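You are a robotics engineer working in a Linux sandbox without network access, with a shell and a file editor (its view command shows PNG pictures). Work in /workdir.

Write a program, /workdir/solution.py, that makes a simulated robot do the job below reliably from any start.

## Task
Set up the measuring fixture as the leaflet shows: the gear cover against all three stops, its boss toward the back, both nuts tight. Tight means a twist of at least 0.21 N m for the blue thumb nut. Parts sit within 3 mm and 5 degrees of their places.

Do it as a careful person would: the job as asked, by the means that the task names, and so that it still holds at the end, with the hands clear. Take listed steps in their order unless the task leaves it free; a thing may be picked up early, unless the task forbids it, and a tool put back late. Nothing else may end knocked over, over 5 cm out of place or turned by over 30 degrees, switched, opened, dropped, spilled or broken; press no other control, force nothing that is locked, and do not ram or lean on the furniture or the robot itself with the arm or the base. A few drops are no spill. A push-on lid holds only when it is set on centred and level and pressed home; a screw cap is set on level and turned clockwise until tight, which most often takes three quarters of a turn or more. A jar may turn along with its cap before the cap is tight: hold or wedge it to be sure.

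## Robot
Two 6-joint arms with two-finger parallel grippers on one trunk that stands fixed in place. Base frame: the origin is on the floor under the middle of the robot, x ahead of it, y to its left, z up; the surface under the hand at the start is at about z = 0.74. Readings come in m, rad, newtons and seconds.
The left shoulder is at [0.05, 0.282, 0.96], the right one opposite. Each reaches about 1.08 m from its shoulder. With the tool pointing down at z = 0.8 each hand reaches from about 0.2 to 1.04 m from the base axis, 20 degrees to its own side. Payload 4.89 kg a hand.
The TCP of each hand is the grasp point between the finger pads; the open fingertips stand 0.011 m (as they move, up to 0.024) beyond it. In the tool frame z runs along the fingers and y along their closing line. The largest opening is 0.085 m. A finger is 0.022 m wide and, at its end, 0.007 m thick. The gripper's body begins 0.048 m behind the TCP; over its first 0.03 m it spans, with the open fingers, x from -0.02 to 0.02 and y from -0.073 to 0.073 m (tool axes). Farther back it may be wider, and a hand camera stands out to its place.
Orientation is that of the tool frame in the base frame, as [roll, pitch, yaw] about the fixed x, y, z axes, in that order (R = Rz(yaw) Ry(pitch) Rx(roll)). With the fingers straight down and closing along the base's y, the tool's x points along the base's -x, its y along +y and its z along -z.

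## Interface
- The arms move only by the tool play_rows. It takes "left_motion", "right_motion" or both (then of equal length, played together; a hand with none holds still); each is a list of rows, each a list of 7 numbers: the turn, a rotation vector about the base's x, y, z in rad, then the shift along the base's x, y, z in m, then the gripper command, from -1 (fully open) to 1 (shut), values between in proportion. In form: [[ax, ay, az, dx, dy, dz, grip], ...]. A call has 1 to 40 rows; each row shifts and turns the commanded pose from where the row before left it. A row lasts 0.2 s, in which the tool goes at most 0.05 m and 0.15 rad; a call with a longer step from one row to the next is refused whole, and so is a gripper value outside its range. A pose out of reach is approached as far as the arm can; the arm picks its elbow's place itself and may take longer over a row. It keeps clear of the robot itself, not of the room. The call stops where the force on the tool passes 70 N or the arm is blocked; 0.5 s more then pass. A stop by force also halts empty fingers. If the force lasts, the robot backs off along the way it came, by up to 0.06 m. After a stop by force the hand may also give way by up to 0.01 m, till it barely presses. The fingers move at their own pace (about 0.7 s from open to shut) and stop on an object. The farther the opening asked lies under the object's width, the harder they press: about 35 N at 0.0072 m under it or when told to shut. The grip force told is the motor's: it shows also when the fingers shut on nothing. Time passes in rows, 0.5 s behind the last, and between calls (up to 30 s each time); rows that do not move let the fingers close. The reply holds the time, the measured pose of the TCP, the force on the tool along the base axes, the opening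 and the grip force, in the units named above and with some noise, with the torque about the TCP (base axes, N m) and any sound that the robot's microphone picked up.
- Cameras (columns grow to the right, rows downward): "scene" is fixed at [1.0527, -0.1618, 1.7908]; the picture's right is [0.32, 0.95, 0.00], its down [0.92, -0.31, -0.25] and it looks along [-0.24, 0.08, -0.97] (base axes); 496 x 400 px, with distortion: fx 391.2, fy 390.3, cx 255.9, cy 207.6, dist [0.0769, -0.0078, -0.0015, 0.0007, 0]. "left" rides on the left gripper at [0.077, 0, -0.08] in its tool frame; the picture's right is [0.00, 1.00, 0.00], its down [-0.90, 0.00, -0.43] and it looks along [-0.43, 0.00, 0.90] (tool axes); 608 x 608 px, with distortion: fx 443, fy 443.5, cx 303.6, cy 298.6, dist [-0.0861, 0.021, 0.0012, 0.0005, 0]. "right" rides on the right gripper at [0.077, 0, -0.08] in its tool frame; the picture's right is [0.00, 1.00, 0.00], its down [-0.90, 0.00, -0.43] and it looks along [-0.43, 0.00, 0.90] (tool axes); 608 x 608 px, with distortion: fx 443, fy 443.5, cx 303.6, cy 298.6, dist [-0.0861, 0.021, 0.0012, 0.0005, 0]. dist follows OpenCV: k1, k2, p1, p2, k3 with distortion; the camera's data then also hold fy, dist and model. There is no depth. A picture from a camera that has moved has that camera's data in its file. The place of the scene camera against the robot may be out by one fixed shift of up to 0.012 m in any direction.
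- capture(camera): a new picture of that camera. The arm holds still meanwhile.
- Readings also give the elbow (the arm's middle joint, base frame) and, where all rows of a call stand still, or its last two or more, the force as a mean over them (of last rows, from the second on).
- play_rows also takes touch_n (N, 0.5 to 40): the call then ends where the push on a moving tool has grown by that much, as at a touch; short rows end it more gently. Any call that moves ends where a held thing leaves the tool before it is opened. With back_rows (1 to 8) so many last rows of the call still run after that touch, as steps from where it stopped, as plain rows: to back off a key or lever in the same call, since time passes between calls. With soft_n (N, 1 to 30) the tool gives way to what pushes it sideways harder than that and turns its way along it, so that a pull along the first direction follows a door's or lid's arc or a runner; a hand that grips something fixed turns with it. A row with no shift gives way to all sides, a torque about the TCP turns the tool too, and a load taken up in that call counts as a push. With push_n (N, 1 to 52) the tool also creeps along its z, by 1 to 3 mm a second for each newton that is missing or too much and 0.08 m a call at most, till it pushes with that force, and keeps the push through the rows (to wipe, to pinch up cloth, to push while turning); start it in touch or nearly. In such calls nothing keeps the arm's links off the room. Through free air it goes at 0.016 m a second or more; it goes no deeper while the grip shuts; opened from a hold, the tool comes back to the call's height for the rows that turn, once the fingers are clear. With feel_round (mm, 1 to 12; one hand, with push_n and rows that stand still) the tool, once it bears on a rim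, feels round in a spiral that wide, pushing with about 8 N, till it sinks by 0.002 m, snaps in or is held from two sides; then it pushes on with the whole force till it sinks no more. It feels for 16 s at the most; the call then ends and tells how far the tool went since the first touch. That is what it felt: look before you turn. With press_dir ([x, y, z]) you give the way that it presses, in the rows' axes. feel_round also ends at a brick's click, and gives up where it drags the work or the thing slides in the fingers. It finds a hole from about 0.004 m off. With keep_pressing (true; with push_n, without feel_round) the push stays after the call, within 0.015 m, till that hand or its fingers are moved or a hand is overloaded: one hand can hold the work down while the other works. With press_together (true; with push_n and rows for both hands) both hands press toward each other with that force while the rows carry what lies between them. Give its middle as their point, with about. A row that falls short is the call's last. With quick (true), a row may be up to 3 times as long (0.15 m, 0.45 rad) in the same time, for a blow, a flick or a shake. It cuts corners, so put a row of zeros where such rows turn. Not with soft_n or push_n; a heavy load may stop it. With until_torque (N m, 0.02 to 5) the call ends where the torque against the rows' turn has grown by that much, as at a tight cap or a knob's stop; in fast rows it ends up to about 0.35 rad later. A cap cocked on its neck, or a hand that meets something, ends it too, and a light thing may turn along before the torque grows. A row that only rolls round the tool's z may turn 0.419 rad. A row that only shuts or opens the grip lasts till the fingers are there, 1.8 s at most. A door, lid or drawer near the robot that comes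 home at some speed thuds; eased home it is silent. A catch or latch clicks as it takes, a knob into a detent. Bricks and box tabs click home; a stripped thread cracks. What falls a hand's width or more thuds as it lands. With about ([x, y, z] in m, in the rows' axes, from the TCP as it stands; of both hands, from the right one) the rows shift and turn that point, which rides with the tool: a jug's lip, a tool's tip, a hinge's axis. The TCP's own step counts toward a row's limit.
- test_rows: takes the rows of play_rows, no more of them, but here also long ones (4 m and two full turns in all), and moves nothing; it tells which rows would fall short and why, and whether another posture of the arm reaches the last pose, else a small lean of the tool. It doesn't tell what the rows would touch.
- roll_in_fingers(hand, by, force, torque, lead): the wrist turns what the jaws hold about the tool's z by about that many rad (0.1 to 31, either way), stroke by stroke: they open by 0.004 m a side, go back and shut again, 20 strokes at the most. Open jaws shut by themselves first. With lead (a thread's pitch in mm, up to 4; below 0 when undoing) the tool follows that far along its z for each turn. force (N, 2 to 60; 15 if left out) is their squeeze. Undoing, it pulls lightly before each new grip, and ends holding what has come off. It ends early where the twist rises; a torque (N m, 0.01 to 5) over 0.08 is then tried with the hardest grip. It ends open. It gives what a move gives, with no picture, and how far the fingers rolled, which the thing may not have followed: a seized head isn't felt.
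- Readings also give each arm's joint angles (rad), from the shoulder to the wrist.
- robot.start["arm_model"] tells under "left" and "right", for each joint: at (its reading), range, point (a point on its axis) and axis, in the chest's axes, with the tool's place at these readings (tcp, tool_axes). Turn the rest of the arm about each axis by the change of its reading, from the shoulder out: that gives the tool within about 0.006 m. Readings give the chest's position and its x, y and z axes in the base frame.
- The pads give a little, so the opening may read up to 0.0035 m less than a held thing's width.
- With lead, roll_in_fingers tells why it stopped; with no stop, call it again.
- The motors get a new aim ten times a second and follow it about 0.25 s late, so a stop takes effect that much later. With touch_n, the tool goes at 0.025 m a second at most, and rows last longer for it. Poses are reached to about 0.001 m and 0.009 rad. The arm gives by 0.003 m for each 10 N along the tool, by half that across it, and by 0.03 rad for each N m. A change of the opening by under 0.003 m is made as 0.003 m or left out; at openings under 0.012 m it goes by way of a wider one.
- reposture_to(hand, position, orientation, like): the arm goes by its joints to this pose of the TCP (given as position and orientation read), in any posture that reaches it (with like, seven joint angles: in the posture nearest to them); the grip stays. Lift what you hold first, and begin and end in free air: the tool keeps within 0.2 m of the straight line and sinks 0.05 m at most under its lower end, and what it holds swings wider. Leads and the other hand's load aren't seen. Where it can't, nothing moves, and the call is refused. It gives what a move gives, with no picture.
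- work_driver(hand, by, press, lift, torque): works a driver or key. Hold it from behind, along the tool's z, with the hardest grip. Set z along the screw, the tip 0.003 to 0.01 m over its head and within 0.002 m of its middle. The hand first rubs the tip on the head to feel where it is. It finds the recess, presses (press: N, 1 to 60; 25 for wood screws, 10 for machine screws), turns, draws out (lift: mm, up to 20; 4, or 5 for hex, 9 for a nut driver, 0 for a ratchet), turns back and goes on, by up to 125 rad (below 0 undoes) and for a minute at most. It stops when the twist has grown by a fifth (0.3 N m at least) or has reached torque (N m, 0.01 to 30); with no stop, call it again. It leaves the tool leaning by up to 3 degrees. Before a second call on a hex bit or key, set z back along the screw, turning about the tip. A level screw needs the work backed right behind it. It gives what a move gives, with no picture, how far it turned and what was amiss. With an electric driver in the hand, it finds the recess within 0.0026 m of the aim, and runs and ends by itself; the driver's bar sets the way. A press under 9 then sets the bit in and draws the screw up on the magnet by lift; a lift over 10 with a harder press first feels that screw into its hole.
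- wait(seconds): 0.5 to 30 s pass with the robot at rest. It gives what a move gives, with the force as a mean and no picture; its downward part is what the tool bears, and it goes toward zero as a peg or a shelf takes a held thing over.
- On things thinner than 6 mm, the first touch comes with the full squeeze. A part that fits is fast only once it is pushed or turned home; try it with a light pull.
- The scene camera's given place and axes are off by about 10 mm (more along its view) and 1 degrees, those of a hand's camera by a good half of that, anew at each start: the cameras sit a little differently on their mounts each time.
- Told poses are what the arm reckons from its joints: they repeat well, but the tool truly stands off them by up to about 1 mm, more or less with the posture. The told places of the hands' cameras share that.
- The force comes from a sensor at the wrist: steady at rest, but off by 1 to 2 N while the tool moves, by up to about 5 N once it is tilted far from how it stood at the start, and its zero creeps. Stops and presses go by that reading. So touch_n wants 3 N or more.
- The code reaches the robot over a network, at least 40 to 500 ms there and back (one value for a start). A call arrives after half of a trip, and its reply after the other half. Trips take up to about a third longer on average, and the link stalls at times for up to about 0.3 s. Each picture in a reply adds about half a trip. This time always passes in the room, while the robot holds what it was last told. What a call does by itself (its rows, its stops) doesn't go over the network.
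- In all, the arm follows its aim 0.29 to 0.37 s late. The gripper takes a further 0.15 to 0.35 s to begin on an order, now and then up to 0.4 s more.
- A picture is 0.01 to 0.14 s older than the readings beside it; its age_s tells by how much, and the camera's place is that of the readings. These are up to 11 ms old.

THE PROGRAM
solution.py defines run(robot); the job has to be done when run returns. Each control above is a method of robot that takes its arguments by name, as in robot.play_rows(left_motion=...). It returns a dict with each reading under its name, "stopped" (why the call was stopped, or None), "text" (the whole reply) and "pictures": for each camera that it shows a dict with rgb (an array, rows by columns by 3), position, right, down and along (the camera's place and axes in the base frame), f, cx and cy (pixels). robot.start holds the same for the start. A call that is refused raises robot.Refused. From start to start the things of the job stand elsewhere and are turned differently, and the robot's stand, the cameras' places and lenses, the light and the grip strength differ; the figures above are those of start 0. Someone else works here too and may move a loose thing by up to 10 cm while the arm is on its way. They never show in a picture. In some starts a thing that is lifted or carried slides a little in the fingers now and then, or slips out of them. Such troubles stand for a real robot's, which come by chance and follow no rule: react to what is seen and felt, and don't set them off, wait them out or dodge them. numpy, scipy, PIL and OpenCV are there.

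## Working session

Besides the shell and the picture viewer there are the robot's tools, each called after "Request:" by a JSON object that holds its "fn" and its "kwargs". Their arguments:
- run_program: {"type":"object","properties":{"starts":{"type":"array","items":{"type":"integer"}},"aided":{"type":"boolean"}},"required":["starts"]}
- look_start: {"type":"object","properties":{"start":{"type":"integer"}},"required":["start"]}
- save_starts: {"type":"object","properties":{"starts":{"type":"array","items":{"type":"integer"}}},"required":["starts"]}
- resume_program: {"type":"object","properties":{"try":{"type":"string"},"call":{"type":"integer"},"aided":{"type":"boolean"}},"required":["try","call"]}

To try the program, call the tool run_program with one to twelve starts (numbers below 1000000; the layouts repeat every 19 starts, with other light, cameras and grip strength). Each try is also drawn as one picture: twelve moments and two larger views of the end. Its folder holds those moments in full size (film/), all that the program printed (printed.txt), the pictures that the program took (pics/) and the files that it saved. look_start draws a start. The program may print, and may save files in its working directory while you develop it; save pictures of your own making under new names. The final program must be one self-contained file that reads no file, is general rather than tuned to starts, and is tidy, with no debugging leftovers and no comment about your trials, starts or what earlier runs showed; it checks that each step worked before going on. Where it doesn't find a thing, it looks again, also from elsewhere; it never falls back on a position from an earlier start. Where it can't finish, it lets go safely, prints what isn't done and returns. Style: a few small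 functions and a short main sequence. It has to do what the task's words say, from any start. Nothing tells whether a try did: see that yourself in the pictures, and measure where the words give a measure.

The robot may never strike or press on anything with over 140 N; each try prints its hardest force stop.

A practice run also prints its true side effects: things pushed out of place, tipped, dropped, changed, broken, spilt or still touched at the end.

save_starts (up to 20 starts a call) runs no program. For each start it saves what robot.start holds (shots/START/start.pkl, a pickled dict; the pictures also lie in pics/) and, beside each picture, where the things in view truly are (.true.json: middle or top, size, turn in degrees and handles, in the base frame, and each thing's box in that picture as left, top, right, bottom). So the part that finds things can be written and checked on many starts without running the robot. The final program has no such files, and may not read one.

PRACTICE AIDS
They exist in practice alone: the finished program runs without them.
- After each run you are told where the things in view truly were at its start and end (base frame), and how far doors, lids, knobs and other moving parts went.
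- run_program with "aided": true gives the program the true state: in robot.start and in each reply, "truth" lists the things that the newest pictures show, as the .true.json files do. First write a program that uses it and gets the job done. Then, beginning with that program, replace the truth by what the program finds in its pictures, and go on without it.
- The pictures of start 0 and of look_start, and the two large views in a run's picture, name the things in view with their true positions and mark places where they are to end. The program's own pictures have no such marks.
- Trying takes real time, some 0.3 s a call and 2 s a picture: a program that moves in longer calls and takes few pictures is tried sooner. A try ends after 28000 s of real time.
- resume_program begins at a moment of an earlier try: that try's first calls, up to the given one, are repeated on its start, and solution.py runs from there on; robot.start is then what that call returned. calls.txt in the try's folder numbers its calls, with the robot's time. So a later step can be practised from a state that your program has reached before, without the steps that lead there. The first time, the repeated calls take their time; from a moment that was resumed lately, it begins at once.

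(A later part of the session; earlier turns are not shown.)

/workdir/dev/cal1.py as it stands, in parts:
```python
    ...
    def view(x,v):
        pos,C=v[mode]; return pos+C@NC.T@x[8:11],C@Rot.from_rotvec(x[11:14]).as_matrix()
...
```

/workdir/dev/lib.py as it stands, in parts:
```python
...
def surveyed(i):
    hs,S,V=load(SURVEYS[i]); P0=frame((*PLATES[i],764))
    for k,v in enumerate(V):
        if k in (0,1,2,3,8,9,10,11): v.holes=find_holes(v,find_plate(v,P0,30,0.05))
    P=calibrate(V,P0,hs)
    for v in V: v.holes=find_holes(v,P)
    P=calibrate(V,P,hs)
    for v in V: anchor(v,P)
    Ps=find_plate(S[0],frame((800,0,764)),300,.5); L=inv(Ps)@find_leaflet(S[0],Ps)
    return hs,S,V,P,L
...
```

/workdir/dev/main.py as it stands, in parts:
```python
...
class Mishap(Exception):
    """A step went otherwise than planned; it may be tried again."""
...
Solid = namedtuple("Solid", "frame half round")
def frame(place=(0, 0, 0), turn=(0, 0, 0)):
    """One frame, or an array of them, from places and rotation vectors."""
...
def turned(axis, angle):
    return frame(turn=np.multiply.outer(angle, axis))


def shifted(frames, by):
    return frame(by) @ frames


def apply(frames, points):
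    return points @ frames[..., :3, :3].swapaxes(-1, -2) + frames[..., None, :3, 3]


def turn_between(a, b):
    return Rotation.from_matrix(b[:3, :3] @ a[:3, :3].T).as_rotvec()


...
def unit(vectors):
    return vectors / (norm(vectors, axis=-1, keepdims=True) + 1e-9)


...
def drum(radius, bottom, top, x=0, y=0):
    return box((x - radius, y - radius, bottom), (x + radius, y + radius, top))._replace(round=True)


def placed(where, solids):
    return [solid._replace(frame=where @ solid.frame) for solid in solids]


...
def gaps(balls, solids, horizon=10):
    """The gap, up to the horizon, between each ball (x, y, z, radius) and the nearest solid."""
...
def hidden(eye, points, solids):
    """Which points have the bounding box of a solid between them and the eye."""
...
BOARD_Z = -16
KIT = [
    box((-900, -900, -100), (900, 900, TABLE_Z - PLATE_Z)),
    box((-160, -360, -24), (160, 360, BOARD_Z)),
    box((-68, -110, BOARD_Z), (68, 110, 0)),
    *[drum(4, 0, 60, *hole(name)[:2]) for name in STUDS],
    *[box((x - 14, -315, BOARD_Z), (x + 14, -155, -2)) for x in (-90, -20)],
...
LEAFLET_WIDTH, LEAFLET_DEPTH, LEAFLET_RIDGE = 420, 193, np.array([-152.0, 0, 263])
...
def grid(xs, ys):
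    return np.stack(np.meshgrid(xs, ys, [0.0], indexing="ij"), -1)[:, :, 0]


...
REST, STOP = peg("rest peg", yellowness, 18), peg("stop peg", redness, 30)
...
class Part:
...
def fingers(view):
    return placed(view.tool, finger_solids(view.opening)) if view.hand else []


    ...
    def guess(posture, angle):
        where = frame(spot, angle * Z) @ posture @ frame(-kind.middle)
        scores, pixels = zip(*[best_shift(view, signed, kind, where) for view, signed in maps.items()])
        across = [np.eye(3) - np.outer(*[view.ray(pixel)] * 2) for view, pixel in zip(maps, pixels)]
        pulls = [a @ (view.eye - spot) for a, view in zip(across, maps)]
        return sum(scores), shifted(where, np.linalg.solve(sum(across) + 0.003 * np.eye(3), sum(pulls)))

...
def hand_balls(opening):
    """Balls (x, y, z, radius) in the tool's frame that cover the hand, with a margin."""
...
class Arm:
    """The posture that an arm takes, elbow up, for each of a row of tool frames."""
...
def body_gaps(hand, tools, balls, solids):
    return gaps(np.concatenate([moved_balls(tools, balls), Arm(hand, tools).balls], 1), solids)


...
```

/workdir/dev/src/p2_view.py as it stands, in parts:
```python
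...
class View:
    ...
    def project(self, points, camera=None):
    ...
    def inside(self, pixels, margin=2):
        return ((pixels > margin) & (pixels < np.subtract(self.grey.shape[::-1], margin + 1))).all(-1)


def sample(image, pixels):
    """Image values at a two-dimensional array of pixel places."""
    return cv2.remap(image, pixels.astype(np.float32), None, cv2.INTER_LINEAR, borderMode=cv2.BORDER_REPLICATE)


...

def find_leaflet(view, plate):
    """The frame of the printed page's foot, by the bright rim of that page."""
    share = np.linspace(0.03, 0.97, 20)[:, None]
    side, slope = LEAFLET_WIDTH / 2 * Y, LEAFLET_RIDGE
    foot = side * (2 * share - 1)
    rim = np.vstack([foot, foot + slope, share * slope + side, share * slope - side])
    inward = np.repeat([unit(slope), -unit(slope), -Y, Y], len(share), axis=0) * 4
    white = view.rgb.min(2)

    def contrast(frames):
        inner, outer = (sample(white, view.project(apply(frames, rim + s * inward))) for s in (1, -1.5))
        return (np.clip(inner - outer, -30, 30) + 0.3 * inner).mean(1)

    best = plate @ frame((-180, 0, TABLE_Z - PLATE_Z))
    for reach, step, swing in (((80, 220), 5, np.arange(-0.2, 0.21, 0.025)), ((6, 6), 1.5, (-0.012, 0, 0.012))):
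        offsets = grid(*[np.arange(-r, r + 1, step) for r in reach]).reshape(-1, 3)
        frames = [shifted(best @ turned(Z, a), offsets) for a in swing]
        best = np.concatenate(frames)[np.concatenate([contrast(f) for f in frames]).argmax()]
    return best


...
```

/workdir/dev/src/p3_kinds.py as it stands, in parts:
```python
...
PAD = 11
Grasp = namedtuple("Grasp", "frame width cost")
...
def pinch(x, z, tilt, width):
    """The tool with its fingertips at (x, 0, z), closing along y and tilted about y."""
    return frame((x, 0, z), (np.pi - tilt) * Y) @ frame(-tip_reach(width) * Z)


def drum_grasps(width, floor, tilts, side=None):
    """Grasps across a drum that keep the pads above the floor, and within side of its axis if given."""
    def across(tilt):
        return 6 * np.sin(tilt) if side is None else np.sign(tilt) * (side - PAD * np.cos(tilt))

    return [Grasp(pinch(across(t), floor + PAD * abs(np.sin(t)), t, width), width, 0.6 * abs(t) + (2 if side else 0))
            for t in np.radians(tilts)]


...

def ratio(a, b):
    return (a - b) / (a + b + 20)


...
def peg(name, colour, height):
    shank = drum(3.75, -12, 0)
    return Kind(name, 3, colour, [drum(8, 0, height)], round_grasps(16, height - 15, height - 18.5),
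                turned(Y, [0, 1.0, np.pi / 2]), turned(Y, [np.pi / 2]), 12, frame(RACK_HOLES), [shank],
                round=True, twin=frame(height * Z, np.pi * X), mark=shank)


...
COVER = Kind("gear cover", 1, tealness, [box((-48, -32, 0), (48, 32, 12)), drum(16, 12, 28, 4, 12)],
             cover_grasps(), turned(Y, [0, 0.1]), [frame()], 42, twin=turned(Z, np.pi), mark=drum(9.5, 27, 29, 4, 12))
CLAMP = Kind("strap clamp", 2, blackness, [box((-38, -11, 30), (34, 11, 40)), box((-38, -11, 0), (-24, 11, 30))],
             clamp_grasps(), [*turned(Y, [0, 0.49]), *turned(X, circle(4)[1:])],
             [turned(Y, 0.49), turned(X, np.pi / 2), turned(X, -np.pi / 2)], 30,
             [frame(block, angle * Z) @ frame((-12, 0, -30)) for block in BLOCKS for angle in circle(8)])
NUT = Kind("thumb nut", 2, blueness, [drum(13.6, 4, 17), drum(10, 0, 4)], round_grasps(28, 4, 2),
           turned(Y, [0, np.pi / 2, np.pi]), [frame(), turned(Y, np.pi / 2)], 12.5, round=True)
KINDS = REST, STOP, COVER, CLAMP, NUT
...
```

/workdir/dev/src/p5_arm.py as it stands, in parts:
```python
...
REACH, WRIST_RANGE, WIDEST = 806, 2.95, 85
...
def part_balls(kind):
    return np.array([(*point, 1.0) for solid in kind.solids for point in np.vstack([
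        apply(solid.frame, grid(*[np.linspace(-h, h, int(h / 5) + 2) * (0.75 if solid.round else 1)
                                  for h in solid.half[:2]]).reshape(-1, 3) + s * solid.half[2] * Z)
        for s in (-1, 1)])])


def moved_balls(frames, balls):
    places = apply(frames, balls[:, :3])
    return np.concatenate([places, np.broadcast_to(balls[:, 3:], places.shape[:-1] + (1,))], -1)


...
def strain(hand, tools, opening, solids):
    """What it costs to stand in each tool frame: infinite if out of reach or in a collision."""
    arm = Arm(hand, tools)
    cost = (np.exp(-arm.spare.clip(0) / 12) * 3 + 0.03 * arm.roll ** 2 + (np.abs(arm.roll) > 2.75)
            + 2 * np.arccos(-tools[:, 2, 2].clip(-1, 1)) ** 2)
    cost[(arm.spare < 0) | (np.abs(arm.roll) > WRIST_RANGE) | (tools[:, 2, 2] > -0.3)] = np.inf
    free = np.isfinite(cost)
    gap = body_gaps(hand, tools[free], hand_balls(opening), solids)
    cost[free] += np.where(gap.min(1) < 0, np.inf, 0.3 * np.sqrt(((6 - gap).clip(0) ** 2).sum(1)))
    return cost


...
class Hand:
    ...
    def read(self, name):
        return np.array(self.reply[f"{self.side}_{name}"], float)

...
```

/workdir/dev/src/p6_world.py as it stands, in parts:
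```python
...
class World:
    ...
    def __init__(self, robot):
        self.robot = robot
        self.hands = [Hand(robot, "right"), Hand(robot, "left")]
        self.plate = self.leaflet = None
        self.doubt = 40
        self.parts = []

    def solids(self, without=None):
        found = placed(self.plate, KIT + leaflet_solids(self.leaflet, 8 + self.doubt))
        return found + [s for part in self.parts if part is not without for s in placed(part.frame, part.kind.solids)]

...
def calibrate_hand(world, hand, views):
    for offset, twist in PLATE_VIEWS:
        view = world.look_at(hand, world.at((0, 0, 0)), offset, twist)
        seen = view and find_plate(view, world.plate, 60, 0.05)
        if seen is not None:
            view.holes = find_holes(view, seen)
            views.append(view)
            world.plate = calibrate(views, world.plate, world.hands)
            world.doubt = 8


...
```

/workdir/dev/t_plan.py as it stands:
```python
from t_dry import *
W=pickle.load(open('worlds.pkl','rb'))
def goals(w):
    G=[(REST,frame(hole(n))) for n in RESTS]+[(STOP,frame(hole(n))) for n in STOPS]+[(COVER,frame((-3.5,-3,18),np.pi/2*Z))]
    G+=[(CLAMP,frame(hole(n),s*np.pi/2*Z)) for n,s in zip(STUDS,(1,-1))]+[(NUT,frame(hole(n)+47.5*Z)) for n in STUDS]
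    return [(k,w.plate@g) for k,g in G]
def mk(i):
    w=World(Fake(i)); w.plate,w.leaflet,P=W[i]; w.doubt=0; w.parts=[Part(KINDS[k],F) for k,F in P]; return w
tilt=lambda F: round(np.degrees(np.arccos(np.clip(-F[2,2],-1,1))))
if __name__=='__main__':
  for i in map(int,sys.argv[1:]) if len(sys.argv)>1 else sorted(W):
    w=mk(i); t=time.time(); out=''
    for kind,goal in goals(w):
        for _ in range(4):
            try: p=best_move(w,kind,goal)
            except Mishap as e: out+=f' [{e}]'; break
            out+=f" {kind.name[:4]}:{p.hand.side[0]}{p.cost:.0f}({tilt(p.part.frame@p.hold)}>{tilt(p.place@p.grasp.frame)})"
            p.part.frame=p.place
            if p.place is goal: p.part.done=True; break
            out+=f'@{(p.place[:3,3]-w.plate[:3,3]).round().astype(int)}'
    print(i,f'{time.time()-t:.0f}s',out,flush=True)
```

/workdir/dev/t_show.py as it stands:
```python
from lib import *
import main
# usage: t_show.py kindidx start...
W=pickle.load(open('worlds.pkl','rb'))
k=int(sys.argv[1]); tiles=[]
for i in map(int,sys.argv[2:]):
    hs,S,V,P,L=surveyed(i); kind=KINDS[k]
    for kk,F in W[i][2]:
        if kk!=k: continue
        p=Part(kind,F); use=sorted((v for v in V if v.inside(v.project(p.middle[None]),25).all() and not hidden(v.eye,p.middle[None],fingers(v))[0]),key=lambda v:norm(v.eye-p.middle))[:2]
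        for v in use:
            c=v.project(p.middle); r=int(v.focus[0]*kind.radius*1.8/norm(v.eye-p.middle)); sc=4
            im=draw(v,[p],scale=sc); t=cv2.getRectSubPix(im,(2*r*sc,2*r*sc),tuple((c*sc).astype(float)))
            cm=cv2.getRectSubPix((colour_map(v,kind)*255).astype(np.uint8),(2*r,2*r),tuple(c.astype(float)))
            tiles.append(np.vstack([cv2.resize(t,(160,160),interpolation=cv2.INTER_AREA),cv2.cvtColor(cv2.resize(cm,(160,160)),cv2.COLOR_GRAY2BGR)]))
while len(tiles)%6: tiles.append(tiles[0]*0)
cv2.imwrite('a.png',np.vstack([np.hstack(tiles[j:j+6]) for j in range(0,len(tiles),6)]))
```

View /workdir/dev/a.png

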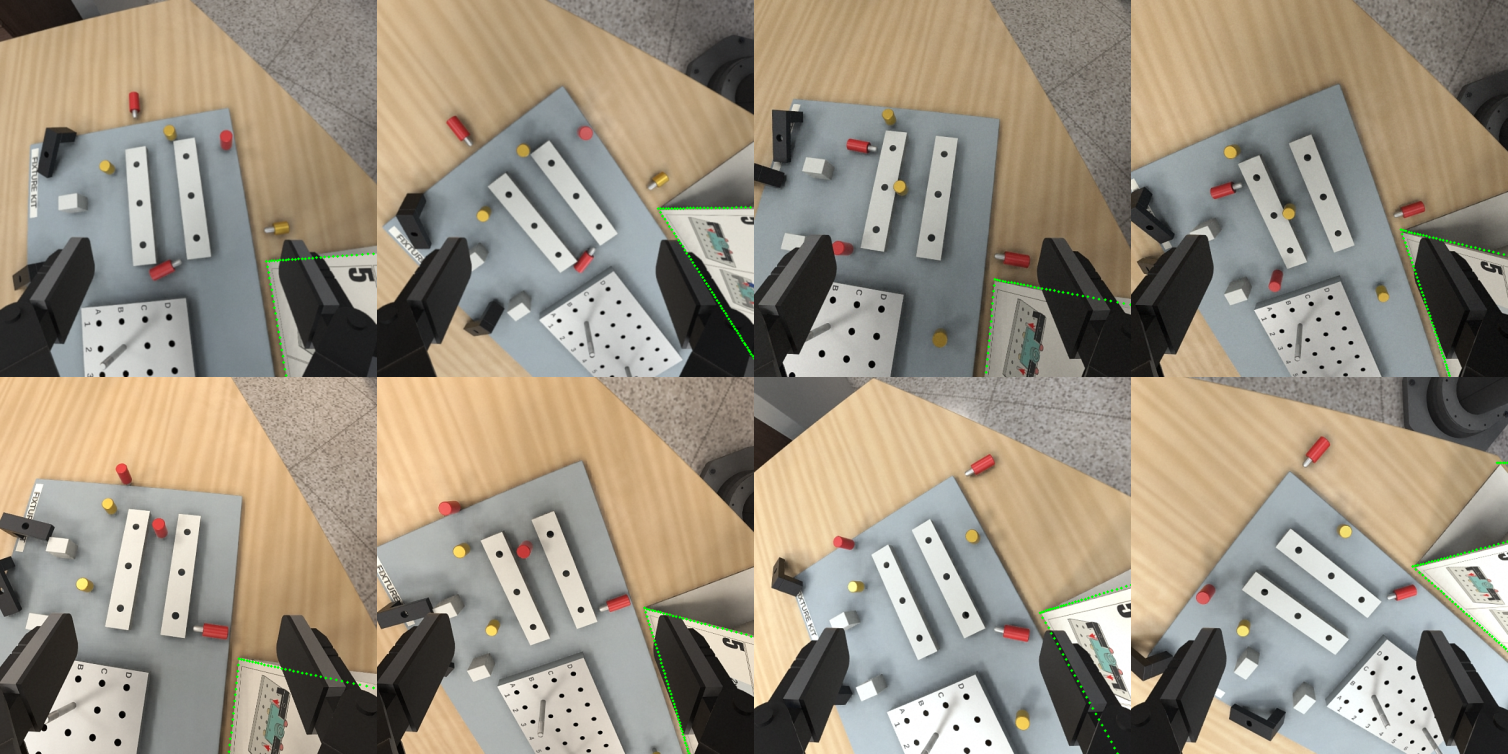

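```bash
cd /workdir/dev; python3 - <<'EOF'
p='src/p3_kinds.py'; s=open(p).read()
a=s.index("def drum_grasps"); b=s.index("def ratio")
s=s[:a]+'''def both_ways(grasps):
    return [grasp._replace(frame=grasp.frame @ flip) for grasp in grasps for flip in turned(Z, [0, np.pi])]


def deep_grasps(width, floor, tilts):
    """Grasps from above across an upright drum, with the pads above the floor."""
    return [Grasp(pinch(6 * np.sin(t), floor + PAD * abs(np.sin(t)), t, width), width, 0.6 * abs(t))
            for t in np.radians(tilts)]


def side_grasps(width, floor, slants, cost):
    """Grasps from the side of a drum that stay clear of the ground on which it may lie."""
    return both_ways([Grasp(pinch(width / 2 - 2 - PAD * np.cos(t), floor + PAD * np.sin(t), t, width), width, cost)
                      for t in np.radians(slants)])


def round_grasps(width, height, floor):
    """From above; slanted, to set it upright; and from any side and along its length, to move it as it lies."""
    upright = side_grasps(width, floor - 3.5, (25, 35, 45, 55, 65), 2)
    lying = [g for z in np.arange(-10, height - 8, 7) for g in side_grasps(width, z, (60, 75, 90), 3.5)]
    mirrored = [g._replace(frame=frame(height * Z, np.pi * X) @ g.frame) for g in lying + upright[4:]]
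    return deep_grasps(width, floor, range(-40, 41, 10)) + upright + lying + mirrored


def cover_grasps():
    return [grasp._replace(frame=frame((4, 12, 0), angle * Z) @ grasp.frame)
            for angle in circle(24) for grasp in deep_grasps(32, 15, range(-30, 31, 15))]


def clamp_grasps():
    """Across the heel or the bar; and, for one on its side, from end to end or by the bar's thickness."""
    heel = [Grasp(pinch(-25 + 9 * np.sin(t), 33 - 9 * np.cos(t), t, 22), 22, 0) for t in np.radians(range(-90, 91, 10))]
    bar = [g._replace(frame=frame(x * X) @ g.frame, cost=2.5) for x in (-6, 16) for g in deep_grasps(22, 30, (-30, 0, 30))]
    ends = [g._replace(frame=frame(-2 * X, a * Z) @ frame(-25.5 * X) @ g.frame) for a in (-np.pi / 2, np.pi / 2)
            for g in side_grasps(72, 19, (35, 45, 55, 70, 90), 3)[::2]]
    thin = [g._replace(frame=frame((8, 0, 35), a * X) @ g.frame, cost=4) for a in (-np.pi / 2, np.pi / 2)
            for g in deep_grasps(10, -8, range(-45, 46, 15))]
    return both_ways(heel + bar + ends + thin)


'''+s[b:]
s=s.replace("round_grasps(16, height - 15, height - 18.5)","round_grasps(16, height, height - 15)").replace("round_grasps(28, 4, 2)","round_grasps(28, 17, 4)")
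open(p,'w').write(s)

p='src/p5_arm.py'; s=open(p).read()
s=s.replace("np.where(gap.min(1) < 0, np.inf, 0.3 * np.sqrt(((6 - gap).clip(0) ** 2).sum(1)))","np.where(gap.min(1) < -0.6, np.inf, norm(3 * np.exp(-gap / 2.5), axis=1))")
open(p,'w').write(s)
p='src/p6_world.py'; s=open(p).read()
s=s.replace("8 + self.doubt","4 + self.doubt").replace("world.doubt = 8","world.doubt = 12")
open(p,'w').write(s)
EOF
cat > src/p7_plan.py <<'EOF'


# ---------------------------------------------------------------- planning

Plan = namedtuple("Plan", "cost part hand grasp hold opening place")
HOVER, RELEASE, PEG_DROP, REGRASP = 45, 8, 4, 8
SKEWS = np.array([(0, 0, 0)] + [(size * np.cos(a), 0, size * np.sin(a)) for size in (0.2, 0.4) for a in circle(8)])


def stroke_cost(hand, tools, width, opening, others, own):
    """The worst strain in coming down on a part with open fingers, and in shutting them."""
    cost = np.zeros(len(tools))
    for height, gap, solids in [(0, width, others)] + [(h, opening, others + own) for h in (0, HOVER, 10, 24)]:
        free = np.isfinite(cost)
        if free.any():
            cost[free] = np.maximum(cost[free], strain(hand, shifted(tools[free], height * Z), gap, solids))
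    return cost


def tool_choices(kind, where):
    """The tool's frames by grasp and by turn about a round part's axis."""
    turns = turned(Z, circle(24 if kind.round else 1))
    return where @ turns @ np.array([grasp.frame for grasp in kind.grasps])[:, None]


def grasp_costs(world, part, where, tools, clearance):
    """The costs by hand, grasp and choice of the tool's frame, with the part in that frame."""
    widths = np.array([grasp.width for grasp in part.kind.grasps])
    others, own = world.solids(part), placed(where, part.kind.solids)
    costs = np.zeros((len(world.hands), *tools.shape[:2]))
    for width in set(widths):
        for cost, hand in zip(costs, world.hands):
            row, opening = tools[widths == width].reshape(-1, 4, 4), min(WIDEST, width + clearance)
            cost[widths == width] = stroke_cost(hand, row, width, opening, others, own).reshape(-1, tools.shape[1])
    return costs


def place_costs(world, part, place):
    """The costs by hand and grasp. An upright peg may be let go just above its seat."""
    place = shifted(place, Z * PEG_DROP * (bool(part.kind.shank) and place[2, 2] > 0.9))
    return grasp_costs(world, part, place, tool_choices(part.kind, place), RELEASE).min(-1)


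def pick_costs(world, part, thorough):
    """Tool frames, clearances and costs for picking up. Askew fingers turn a clamp as they shut."""
    tools, clearances = tool_choices(part.kind, part.frame), (14, 8)
    extra = np.array([[grasp.cost] for grasp in part.kind.grasps])
    if thorough and part.kind is CLAMP:
        tools, clearances = tools @ frame(18 * Z, SKEWS) @ frame(-18 * Z), (14, 8, 30)
        extra = extra + 20 * norm(SKEWS, axis=1)
    costs = [grasp_costs(world, part, part.frame, tools, clearance) + extra for clearance in clearances]
    return tools, clearances, np.stack(costs, -1)


def spare_places(world, part):
    """Free places for setting the part down: its spare seats, and roomy spots in both hands' reach."""
    kind, others = part.kind, world.solids(part)
    places = [p for p in (world.plate @ seat for seat in kind.seats)
              if gaps(moved_balls(p, part_balls(kind)), others[len(KIT):]).min() > 6]
    spots = apply(world.plate, grid(range(-120, 121, 10), range(-320, 321, 10)).reshape(-1, 3) + BOARD_Z * Z)
    room = gaps(np.c_[spots, np.full(len(spots), kind.radius)], others[2:], 30)
    merit = np.where(room > 4, room, -np.inf) - np.max([norm(spots - h.shoulder, axis=1) for h in world.hands], 0) / 8
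    for _ in range(4):
        spot = spots[merit.argmax()]
        for posture in kind.stable if np.isfinite(merit.max()) else ():
            posture = posture @ frame(-kind.middle)
            lowest = apply(posture, np.vstack(kind.pieces))[:, 2].min()
            headings = circle(1 if kind.round and posture[2, 2] > 0.99 else 8)
            places += [frame(spot - lowest * Z, angle * Z) @ posture for angle in headings]
        merit[norm(spots - spot, axis=1) < 130] = -np.inf
    return places


def plan_move(world, part, goal, thorough):
    """The best next move of a part toward its goal: straight there or, if thorough, by way of spare places."""
    tools, clearances, picks = pick_costs(world, part, thorough)
    places, onward = [goal], place_costs(world, part, goal)[None]
    if thorough and np.isfinite(picks.min()):
        places += spare_places(world, part)
        stops = np.array([place_costs(world, part, place) for place in places])[1:]
        regrasp = REGRASP + np.array([grasp.cost for grasp in part.kind.grasps])
        for _ in range(2):
            value = (stops + regrasp + onward.min(0)).min((1, 2))
            onward = np.concatenate([onward[:1], stops + value[:, None, None]])
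    total = onward + picks.min((2, 3))
    p, h, g = np.unravel_index(total.argmin(), total.shape)
    t, c = np.unravel_index(picks[h, g].argmin(), picks[h, g].shape)
    grasp = part.kind.grasps[g]
    return Plan(total.min(), part, world.hands[h], grasp, inv(part.frame) @ tools[g, t],
                min(WIDEST, grasp.width + clearances[c]), places[p])


def best_move(world, kind, goal):
    loose = [part for part in world.parts if part.kind is kind and not part.done]
    for thorough, limit in ((False, 2 * REGRASP), (True, np.inf)):
        plan = min((plan_move(world, part, goal, thorough) for part in loose), key=lambda p: p.cost, default=None)
        if plan and plan.cost < limit:
            return plan
    raise Mishap(f"no {kind.name} can be taken there")
EOF
python3 - <<'EOF'
p='/workdir/dev/t_plan.py'; s=open(p).read()
s=s.replace('''{p.cost:.0f}({tilt(p.part.frame@p.hold)}>{tilt(p.place@p.grasp.frame)})"''','''{p.cost:.0f}({tilt(p.part.frame@p.hold)}>{tilt(p.place@p.grasp.frame)})"
            sk=0 if kind.round else norm(turn_between(p.hold,p.grasp.frame))
            if p.cost>9: out+=f"w{p.grasp.width}/{p.opening}"+(f's{sk:.1f}' if sk>.01 else '')
            if p.cost<6: out=out[:out.rindex(' ')]+' .'
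''')
open(p,'w').write(s)
EOF
python3 -c "
from lib import *
print([len(k.grasps) for k in KINDS])"; python3 t_plan.py
```

```text
[61, 85, 120, 98, 61]
0 2s  . . . . . . . . . . .
1 9s  . . . . stop:r6(37>25) stop:r25(25>25)w16/30@[-120    5   -8] stop:l9(45>45) . stra:r21(38>38)w22/52@[-115 -105  -26] . stra:r20(38>38)w22/52@[-120   28  -26] . . .
2 4s  . . . . stop:r8(45>45) stop:r8(45>45) . stra:r6(2>30) stra:r19(19>22)w22/52@[-95 185 -26] . . .
3 7s  . . rest:r12(55>35)w16/24 . . . . . stra:r48(30>30)w10/40s0.2@[ 118 -300   -5] stra:r24(45>45)w72/85@[  66 -140  -16] . . .
4 4s  . . . . . . . . stra:r18(4>12)w22/52@[-96 175 -26] . . .
5 6s  . . rest:r30(41>30)w16/30@[-120  -91   -8] rest:r9(55>35)w16/30 . stop:r9(45>45)w16/30 stop:r27(15>15)w16/30@[-120 -115   -8] stop:r9(45>45) . . stra:r18(4>12)w22/52@[-96 175 -26] . . .
6 4s  . . . . . . . . stra:r18(4>12)w22/52@[-105  175  -26] . . .
7 5s  . . . . stop:r25(25>25)w16/30@[-120  245   -8] stop:l9(45>45) [no stop peg can be taken there] . . stra:r19(14>22)w22/52@[-90 172 -26] . . .
8 1s  . . . . . . . . . . .
11 1s  . . . . . . . . stra:r8(66>30) . .
12 4s  . . . . . . . stra:r38(36>55)w72/85s0.4@[  66 -257  -16] stra:r6(30>30) [no strap clamp can be taken there] . .
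15 4s  . . . . . . . . [no strap clamp can be taken there] . .
16 3s  . . . . . stop:r24(25>25)w16/30@[-120    5   -8] stop:r9(45>45) . . . . .
17 9s  . . . . stop:r8(45>45) stop:r25(25>25)w16/30@[-120   55   -8] stop:l9(45>45) . stra:r13(26>60)w22/52s0.2 stra:r29(31>22)w22/52s0.4@[-120  -67  -26] . . .
```

```bash
cd /workdir/dev; cat > t_why.py <<'EOF'
from t_plan import *
def names(w,part):
    n=['table','board','plate','stud2','stud6','rack1','rack2','blk1','blk2','page','back']
    for p in w.parts:
        if p is not part: n+=[p.kind.name[:4]+('*' if p.done else '')]*len(p.kind.solids)
    return n+['own']*len(part.kind.solids)
def why(w,part):
    where=part.frame; tools,cl,costs=pick_costs(w,part,True); S=w.solids(part)+placed(where,part.kind.solids); N=names(w,part); res=[]
    for hi,h in enumerate(w.hands):
        for g,gr in enumerate(part.kind.grasps):
            T=tools[g]; a=Arm(h,T); a2=Arm(h,shifted(T,45*Z)); ok=(a.spare>0)&(a2.spare>0)&(abs(a.roll)<2.95)&(T[:,2,2]<-.3)
            if not ok.any(): continue
            op=min(85,gr.width+cl[-1])
            G=np.array([np.min([body_gaps(h,shifted(T[ok],z*Z),hand_balls(op),[s]) for z in(0,10,24,45)]+([body_gaps(h,T[ok],hand_balls(gr.width),[s])] if n!='own' else []),0) for s,n in zip(S,N)]) # solids, V, balls
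            m=G.min((0,2)); v=m.argmax(); si,bi=np.unravel_index(G[:,v].argmin(),G[:,v].shape)
            res.append((m[v],h.side[0],g,tilt(gr.frame),gr.width,tilt(T[ok][v]),N[si],bi,costs[hi,g].min(),np.flatnonzero(ok)[v]))
    return res
for i in map(int,sys.argv[1:]):
    w=mk(i)
    for kind,goal in goals(w):
        for _ in range(4):
            try: p=best_move(w,kind,goal)
            except Mishap as e:
                part=[p for p in w.parts if p.kind is kind and not p.done][0]
                print('==',i,kind.name,part.frame[:3,3]-w.plate[:3,3],'z',part.frame[:3,2],'x',part.frame[:3,0])
                r=sorted(why(w,part),key=lambda x:-x[0])[:12]
                print(' ','; '.join(f'{x[1]} g{x[2]}({x[3]},w{x[4]}) v{x[9]} t{x[5]} {x[0]:.1f} {x[6]}/{x[7]} c{x[8]:.0f}' for x in r))
                part.frame=goal; part.done=True
                break
            p.part.frame=p.place
            if p.place is goal: p.part.done=True; break
EOF
python3 t_why.py 7 12 15; python3 t_show.py 3 3 12 15
```

```text
== 7 stop peg [-181.83 -169.47  -16.33] z [-1.    0.04  0.  ] x [-0.  0. -1.]
  r g79(135,w16) v23 t47 -2.5 table/21 cinf; r g81(125,w16) v23 t38 -2.5 table/21 cinf; r g49(120,w16) v23 t33 -2.5 table/21 cinf; r g55(120,w16) v23 t33 -2.5 table/21 cinf; r g61(120,w16) v23 t33 -2.5 table/21 cinf; r g67(120,w16) v23 t33 -2.5 table/21 cinf; r g73(120,w16) v23 t33 -2.5 table/21 cinf; r g83(115,w16) v23 t29 -2.6 table/21 cinf; r g63(105,w16) v23 t21 -2.8 table/21 cinf; l g63(105,w16) v23 t21 -2.8 table/21 cinf; l g64(105,w16) v23 t21 -2.8 table/8 cinf; r g69(105,w16) v23 t21 -2.8 table/21 cinf
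== 12 strap clamp [ 176.55 -162.29  -29.48] z [ 0.52 -0.27  0.81] x [ 0.72 -0.37 -0.59]
  
== 15 strap clamp [ 156.33 -160.59  -13.79] z [0.94 0.35 0.  ] x [-0.35  0.94  0.  ]
  r g72(90,w10) v16 t32 0.6 board/1 c17; r g73(90,w10) v14 t32 0.6 board/30 c17; r g80(90,w10) v10 t32 -0.4 board/8 c19; r g81(90,w10) v12 t32 -0.4 board/21 c19; r g82(90,w10) v10 t45 -1.1 board/8 cinf; r g83(90,w10) v12 t45 -1.1 board/21 cinf; r g74(90,w10) v16 t20 -1.9 board/12 cinf; r g75(90,w10) v14 t20 -1.9 board/33 cinf; r g78(90,w10) v1 t19 -2.8 board/12 cinf; r g79(90,w10) v5 t19 -2.8 board/33 cinf; r g76(90,w10) v16 t16 -4.4 board/12 cinf; r g77(90,w10) v14 t16 -4.4 board/33 cinf
```

View /workdir/dev/a.png

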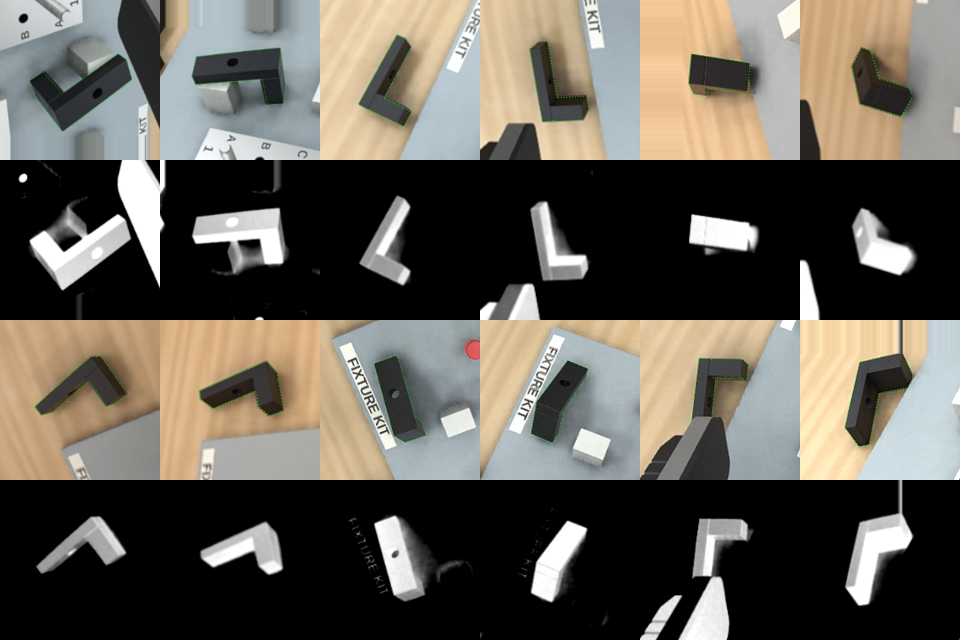

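```bash
cd /workdir/dev; python3 - <<'EOF'
from t_plan import *
w=mk(12); part=[p for p in w.parts if p.kind is CLAMP and p.frame[0,3]>1040][0]
print(part.frame, apply(part.frame,np.array([[-25,0,33],[-38,0,40],[-38,0,0.],[34,0,30]])))
for h in w.hands:
    print(h.side,h.shoulder)
    for tl in range(0,81,10):
        best=[]
        for z in (0,45):
            p=apply(part.frame,np.array([[-25,0,33.]]))[0]+z*Z
            T=np.array([frame(p,az*Z)@frame(turn=(np.pi-np.radians(tl))*Y)@frame(-18*Z) for az in np.radians(range(-60,61,5))])
            s=Arm(h,T).spare; best.append((s.max().round(),s.argmax()*5-60,(s[[7,9,11,13,15]]).round()))
        print(tl,best)
EOF
```

```text
[[   0.72    0.46    0.52 1061.22]
 [  -0.37    0.89   -0.27  -52.75]
 [  -0.59    0.01    0.81  733.45]
 [   0.      0.      0.      1.  ]] [[1060.42  -52.58  774.84]
 [1054.71  -49.71  788.15]
 [1033.85  -38.79  755.82]
 [1101.35  -73.43  737.7 ]]
right [  60. -420.  960.]
0 [(np.float64(-154.0), np.int64(10), array([-154., -154., -154., -154., -154.])), (np.float64(-159.0), np.int64(10), array([-159., -159., -159., -159., -159.]))]
10 [(np.float64(-109.0), np.int64(20), array([-122., -117., -113., -110., -109.])), (np.float64(-113.0), np.int64(20), array([-126., -121., -117., -114., -113.]))]
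20 [(np.float64(-68.0), np.int64(20), array([-94., -84., -77., -71., -68.])), (np.float64(-70.0), np.int64(20), array([-97., -87., -79., -74., -71.]))]
30 [(np.float64(-33.0), np.int64(20), array([-71., -57., -46., -38., -34.])), (np.float64(-34.0), np.int64(20), array([-72., -58., -47., -39., -35.]))]
40 [(np.float64(-7.0), np.int64(20), array([-55., -38., -24., -14.,  -8.])), (np.float64(-6.0), np.int64(20), array([-54., -37., -23., -13.,  -7.]))]
50 [(np.float64(9.0), np.int64(25), array([-48., -28., -12.,   1.,   8.])), (np.float64(13.0), np.int64(25), array([-44., -24.,  -8.,   5.,  12.]))]
60 [(np.float64(14.0), np.int64(20), array([-51., -29., -10.,   4.,  12.])), (np.float64(21.0), np.int64(20), array([-45., -23.,  -3.,  11.,  19.]))]
70 [(np.float64(7.0), np.int64(20), array([-66., -41., -20.,  -3.,   6.])), (np.float64(17.0), np.int64(20), array([-58., -32., -10.,   6.,  15.]))]
80 [(np.float64(-11.0), np.int64(20), array([-94., -64., -40., -22., -12.])), (np.float64(1.0), np.int64(20), array([-83., -53., -28., -10.,  -0.]))]
left [ 60. 420. 960.]
0 [(np.float64(-195.0), np.int64(-60), array([-195., -195., -195., -195., -195.])), (np.float64(-199.0), np.int64(-60), array([-199., -199., -199., -199., -199.]))]
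10 [(np.float64(-150.0), np.int64(-25), array([-150., -151., -153., -156., -161.])), (np.float64(-153.0), np.int64(-25), array([-153., -154., -156., -160., -164.]))]
20 [(np.float64(-109.0), np.int64(-25), array([-109., -111., -115., -121., -130.])), (np.float64(-111.0), np.int64(-25), array([-111., -113., -117., -124., -133.]))]
30 [(np.float64(-74.0), np.int64(-25), array([ -74.,  -77.,  -83.,  -92., -105.])), (np.float64(-75.0), np.int64(-25), array([ -75.,  -78.,  -84.,  -93., -106.]))]
40 [(np.float64(-48.0), np.int64(-25), array([-48., -52., -60., -71., -87.])), (np.float64(-47.0), np.int64(-25), array([-47., -50., -58., -70., -86.]))]
50 [(np.float64(-32.0), np.int64(-30), array([-32., -36., -46., -60., -78.])), (np.float64(-28.0), np.int64(-30), array([-28., -32., -42., -56., -75.]))]
60 [(np.float64(-27.0), np.int64(-25), array([-27., -32., -43., -59., -80.])), (np.float64(-20.0), np.int64(-25), array([-20., -25., -36., -53., -74.]))]
70 [(np.float64(-33.0), np.int64(-25), array([-33., -38., -51., -70., -93.])), (np.float64(-24.0), np.int64(-25), array([-24., -29., -42., -61., -85.]))]
80 [(np.float64(-50.0), np.int64(-25), array([ -50.,  -55.,  -69.,  -91., -118.])), (np.float64(-39.0), np.int64(-25), array([ -39.,  -44.,  -58.,  -80., -108.]))]
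```

```bash
cd /workdir/dev; python3 - <<'EOF'
p='src/p3_kinds.py'; s=open(p).read()
a=s.index("def both_ways"); b=s.index("def ratio")
s=s[:a]+'''def both_ways(grasps):
    return [grasp._replace(frame=grasp.frame @ flip) for grasp in grasps for flip in turned(Z, [0, np.pi])]


def moved(grasps, frames, cost=0):
    return [Grasp(where @ grasp.frame, grasp.width, grasp.cost + cost) for where in frames for grasp in grasps]


def deep_grasps(width, floor, tilts):
    """Grasps from above, with the pads' lowest corner at the floor."""
    return [Grasp(pinch(6 * np.sin(t), floor + PAD * abs(np.sin(t)), t, width), width, 0.6 * abs(t))
            for t in np.radians(tilts)]


def side_grasps(width, floor, side, slants):
    """Slanted grasps that also end at that side, so they clear the ground under a part that lies."""
    return [Grasp(pinch(side - PAD * np.cos(t), floor + PAD * np.sin(t), t, width), width, 2)
            for t in np.radians(slants)]


def round_grasps(width, bottom, top, floor):
    """From above; slanted, to set it upright; and from either end or by its ends, to move it as it lies."""
    upright = side_grasps(width, floor - 3.5, width / 2 - 2, (25, 35, 45, 55, 65))
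    lying = [g for z in range(-10, top - 8, 7) for g in side_grasps(width, z, width / 2 - 2, (60, 75, 90))]
    lying += moved(lying + upright[2:], [frame(top * Z, np.pi * X)])
    ends = moved(deep_grasps(top - bottom, -6, (-30, 0, 30)), [frame((top + bottom) / 2 * Z, np.pi / 2 * X)], 4)
    return deep_grasps(width, floor, range(-40, 41, 10)) + both_ways(upright + moved(lying, [frame()], 1.5) + ends)


def clamp_grasps():
    """Across the heel or the bar; and, for one on its side, from end to end or by the bar's or heel's thickness."""
    heel = [Grasp(pinch(-25 + 9 * np.sin(t), 33 - 9 * np.cos(t), t, 22), 22, 0) for t in np.radians(range(-90, 91, 10))]
    back = [Grasp(pinch(-20, 18, t, 22), 22, 2) for t in np.radians((70, 80, 90))]
    bar = moved(deep_grasps(22, 30, (-30, 0, 30)), frame(np.outer((-6, 16), X)), 2.5)
    sides = turned(X, [np.pi / 2, -np.pi / 2])
    ends = moved(side_grasps(72, 19, 8.5, (35, 45, 55, 70, 90)), frame(-2 * X, np.outer([1, -1], np.pi / 2 * Z)), 1)
    thin = moved(deep_grasps(10, -8, range(-40, 41, 20)), frame((16, 0, 35)) @ sides, 4)
    thin += moved(deep_grasps(14, -8, range(-40, 41, 20)), frame((-31, 0, 12)) @ sides @ turned(Z, np.pi / 2), 4)
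    return both_ways(heel + back + bar + ends + thin)


'''+s[b:]
s=s.replace("round_grasps(16, height, height - 15)","round_grasps(16, -12, height, height - 15)").replace("round_grasps(28, 17, 4)","round_grasps(28, 0, 17, 4)")
s=s.replace("             cover_grasps(), turned(Y, [0, 0.1]), [frame()], 42, twin=turned(Z, np.pi), mark=drum(9.5, 27, 29, 4, 12))",
"             moved(deep_grasps(32, 15, range(-30, 31, 15)), frame((4, 12, 0), np.outer(circle(24), Z))),\n             turned(Y, [0, 0.1]), [frame()], 42, twin=turned(Z, np.pi), mark=drum(9.5, 27, 29, 4, 12))")
open(p,'w').write(s)
p='src/p7_plan.py'; s=open(p).read()
s=s.replace("for size in (0.2, 0.4) for a","for size in (0.2, 0.4, 0.6) for a").replace("    for _ in range(4):\n        spot = spots","    for _ in range(7):\n        spot = spots").replace("others[2:], 30)","others[2:], 40)").replace("< 130]","< 110]")
open(p,'w').write(s)
EOF
python3 t_plan.py
```

```text
0 2s  . . . . . . . . . . .
1 16s  . . . . stop:r6(37>25) stop:r27(25>25)w16/30@[-131 -121   -8] stop:l9(35>55) . stra:r21(38>38)w22/52@[-115 -105  -26] . stra:r20(38>38)w22/52@[-120    8  -26] . . .
2 7s  . . . . stop:r8(45>45) stop:r8(45>45) . stra:r6(2>30) stra:r19(19>22)w22/52@[-85 205 -26] . . .
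3 13s  . . rest:r12(55>35)w16/24 . . . . . stra:r44(20>20)w14/28@[-98 170  -5] stra:l25(45>45)w72/85@[  83 -240  -16] . . .
4 8s  . . . . . . . . stra:r18(4>12)w22/52@[-86 195 -26] . . .
5 13s  . . rest:r30(41>30)w16/30@[-120  -71   -8] rest:r9(55>35)w16/30 . stop:r9(45>45)w16/30 stop:r27(15>15)w16/30@[-120  245   -8] stop:l9(45>45) . . stra:r18(4>12)w22/52@[-88 200 -26] . . .
6 7s  . . . . . . . . stra:r18(4>12)w22/52@[-95 185 -26] . . .
7 10s  . . . . stop:r26(25>25)w16/30@[-131    1   -8] stop:r9(45>45) [no stop peg can be taken there] . . stra:r19(14>22)w22/52@[-90 182 -26] . . .
8 2s  . . . . . . . . . . .
11 2s  . . . . . . . . stra:r8(66>30) . .
12 20s  . . . . . . . stra:r23(47>70)w22/52s0.6 stra:r50(36>55)w72/85s0.4@[  66 -257  -16] stra:r18(20>8)w22/52@[-126 -105  -26] . . .
15 13s  . . . . . . . . stra:r44(20>20)w14/28@[ 122 -300   -5] stra:r24(45>45)w72/85@[  84 -256  -16] . . .
16 5s  . . . . . stop:r26(25>25)w16/30@[-110 -135   -8] stop:r9(45>45) . . . . .
17 17s  . . . . stop:r8(45>45) stop:r26(25>25)w16/30@[-120   45   -8] stop:l9(45>45) . stra:r13(26>60)w22/52s0.2 stra:r29(31>22)w22/52s0.4@[-120  -67  -26] . . .
```

```bash
cd /workdir/dev; python3 - <<'EOF'
p='src/p7_plan.py'; s=open(p).read()
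s=s.replace("extra = extra + 20 * norm(SKEWS, axis=1)","extra = extra + np.outer([max(grasp.width, 22) for grasp in CLAMP.grasps], norm(SKEWS, axis=1))")
open(p,'w').write(s)
EOF
python3 - <<'EOF'
from t_plan import *
w=mk(7); part=[p for p in w.parts if p.kind is STOP and p.frame[0,3]<620][0]
print(part.frame[:3,3]-w.plate[:3,3],w.leaflet)
tools=tool_choices(STOP,part.frame); S=w.solids(part); h=w.hands[0]; R=[]
for g,gr in enumerate(STOP.grasps):
    for v in (0,12):
        T=tools[g,v][None]; a=Arm(h,T)
        if a.spare[0]>0 and abs(a.roll[0])<2.95 and T[0,2,2]<-.3:
            G=np.array([np.min([body_gaps(h,shifted(T,z*Z),hand_balls(gr.width+8),[s]) for z in(0,10,24,45)],0)[0] for s in S]); si,bi=np.unravel_index(G.argmin(),G.shape)
            R.append((G.min().round(1),g,v,tilt(gr.frame),tilt(T[0]),gr.width,si,bi,hand_balls(gr.width+8)[bi] if bi<52 else '',apply(gr.frame,np.array([[0,0,25.]]))[0]))
for r in sorted(R,key=lambda r:-r[0])[:8]: print(*r)
EOF
```

```text
[-181.83 -169.47  -16.33] [[   1.     -0.01    0.   -176.71]
 [   0.01    1.      0.     68.6 ]
 [   0.      0.      1.    -24.  ]
 [   0.      0.      0.      1.  ]]
-3.4 73 0 120 30 16 9 12 [ 0.   19.5  12.71  8.  ] [ 0.44 -0.    2.44]
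-3.5 75 0 105 15 16 9 12 [ 0.   19.5  12.71  8.  ] [ 3.09 -0.    1.36]
-3.5 76 0 105 15 16 9 33 [  0.   -19.5   12.71   8.  ] [ 3.09 -0.    1.36]
-3.7 79 0 135 45 16 9 12 [ 0.   19.5  12.71  8.  ] [-1.82 -0.   10.68]
-3.7 81 0 125 35 16 9 12 [ 0.   19.5  12.71  8.  ] [-0.36 -0.    9.45]
-3.8 67 0 120 30 16 9 12 [ 0.   19.5  12.71  8.  ] [ 0.44 -0.    9.44]
-3.8 83 0 115 25 16 9 12 [ 0.   19.5  12.71  8.  ] [ 1.29 -0.    8.5 ]
-3.8 84 0 115 25 16 9 33 [  0.   -19.5   12.71   8.  ] [ 1.29 -0.    8.5 ]
```

```bash
cd /workdir/dev; python3 - <<'EOF'
p='src/p2_view.py'; s=open(p).read()
a=s.index("def find_leaflet"); 
s=s[:a]+'''def find_leaflet(views, guess, reach, step, swing):
    """The frame of the printed page's foot, by the bright rim of that page, within reach and swing of a guess."""
    share = np.linspace(0.03, 0.97, 20)[:, None]
    side, slope = LEAFLET_WIDTH / 2 * Y, LEAFLET_RIDGE
    foot = side * (2 * share - 1)
    rim = np.vstack([foot, foot + slope, share * slope + side, share * slope - side])
    inward = np.repeat([unit(slope), -unit(slope), -Y, Y], len(share), axis=0) * step

    def contrast(view, frames):
        points = apply(guess, rim)
        shown = view.inside(view.project(points), 30) & ~hidden(view.eye, points, fingers(view))
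        inner, outer = (sample(view.rgb.min(2), view.project(apply(frames, rim + s * inward))) for s in (0.8, -1.2))
        return (np.clip(inner - outer, -30, 30) + 0.06 * step * inner) @ (shown | (view.hand is None))

    offsets = grid(*[np.arange(-r, r + 1, step) for r in reach]).reshape(-1, 3)
    frames = [shifted(guess @ turned(Z, a), offsets) for a in np.arange(-swing, swing + 0.001, step / 200)]
    return np.concatenate(frames)[np.concatenate([sum(contrast(v, f) for v in views) for f in frames]).argmax()]


def leaflet_solids(where, margin):
    pages = [(foot, LEAFLET_RIDGE - foot) for foot in (0 * X, -LEAFLET_DEPTH * X)]
    return [Solid(where @ frame(foot + slope / 2, np.arctan2(slope[0], slope[2]) * Y),
                  np.array([4, LEAFLET_WIDTH, norm(slope)]) / 2 + margin, False) for foot, slope in pages]
'''
open(p,'w').write(s)
p='lib.py'; s=open(p).read()
s=s.replace("L=inv(Ps)@find_leaflet(S[0],Ps)","L=inv(Ps)@find_leaflet(S[:1],Ps@frame((-180,0,-24)),(80,220),5,.2); L=inv(P)@find_leaflet(V,P@L,(26,14),2,.04)")
open(p,'w').write(s)
p='src/p6_world.py'; s=open(p).read()
s=s.replace("4 + self.doubt","self.doubt").replace("world.doubt = 12","world.doubt = 18").replace("self.doubt = 40","self.doubt = 45")
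open(p,'w').write(s)
EOF
python3 t_see.py | sed 's/ [a-z]\{4\} [0-9.]* ([0-9.,]*)//g' | cut -c1-150; python3 t_plan.py 7 12 5
```

```text
0 5s plate [-0.36  0.7  -0.15] 0.4 leaf [-3.5  2. ] rest![-0.22  0.55 -1.88] t0 y0 (0.73,2) gear![ 0.04  0.08 -0.98] t0 y-0 (0.79,2)
1 4s plate [-0.43 -0.17  0.1 ] -0.5 leaf [-3.75  3.85] rest![ 0.34 -0.24 -2.4 ] t0 y0 (0.71,2) rest![-0.36  0.45  0.5 ] t0 y0 (0.78,4)
2 5s plate [-0.6  -0.14 -0.31] -0.1 leaf [-3.5   1.09] rest![-0.13  0.15 -0.83] t0 y0 (0.70,9) stra![-0.31  0.   -3.5 ] t-4 y1 (0.74,5)
3 4s plate [ 0.36 -1.35  0.57] -0.5 leaf [-8.5  6. ]
4 5s plate [-0.34 -0.11 -0.57] 0.5 leaf [-3.25  0.1 ] gear![-0.14  0.09 -0.48] t0 y0 (0.75,2)
5 5s plate [0.63 0.52 0.42] 0.7 leaf [-5.5  0. ] rest![-0.38 -0.48 -2.42] t-11 y0 (0.89,2)
6 4s plate [ 0.97 -0.9   0.54] -0.3 leaf [-2.5  1. ] rest![-0.37 -0.1  -0.35] t0 y0 (0.78,3) stra![ 0.43 -1.04 -2.13] t1 y-1 (0.89,3)
7 4s plate [0.59 0.75 0.6 ] 0.6 leaf [-3.25  0.1 ]
8 3s plate [-0.55  0.3  -0.54] 0.5 leaf [-8.5  7. ]
11 5s plate [-0.62  0.03 -0.01] 0.6 leaf [-3.12  1.1 ] rest![-0.06  0.4  -1.92] t0 y0 (0.76,2) gear![-0.11  0.25 -1.38] t0 y0 (0.78,2)
12 5s plate [-0.33 -0.46 -1.07] -1.4 leaf [-1.87  0.85] rest![-0.3  0.4 -2.4] t0 y0 (0.55,2) rest![-0.33 -0.07 -0.22] t0 y0 (0.79,4) rest![-0.19  0.41
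15 5s plate [-0.34 -1.09 -0.18] 0.1 leaf [-3.25  0.1 ]
16 5s plate [-0.67  1.03 -0.91] 0.8 leaf [-3.63  2.85] stra![-0.42  0.33 -0.13] t-5 y-0 (0.87,3)
17 6s plate [-0.59 -0.96 -0.21] -1.6 leaf [-5.51  3.99] rest![-0.22  0.29 -0.61] t0 y0 (0.67,4) rest![-0.2   0.18 -0.58] t0 y0 (0.70,10)
7 17s  . . . . stop:r26(25>25)w16/30@[-131    1   -8] stop:r9(45>45) stop:r27(30>30)w16/30@[-110 -105   -8] stop:r9(45>45) . . stra:r19(14>22)w22/52@[-90 182 -26] . . .
12 22s  . . . . . . . stra:r24(47>70)w22/52s0.6 stra:r71(36>55)w72/85s0.4@[  66 -257  -16] stra:r18(20>8)w22/52@[-126 -105  -26] . . .
5 13s  . . rest:r29(41>30)w16/30@[-120  -71   -8] rest:r9(55>35)w16/30 . stop:r9(45>45)w16/30 stop:r27(15>15)w16/30@[-120  245   -8] stop:l9(45>45) . . stra:r18(4>12)w22/52@[-98 190 -26] . . .
```

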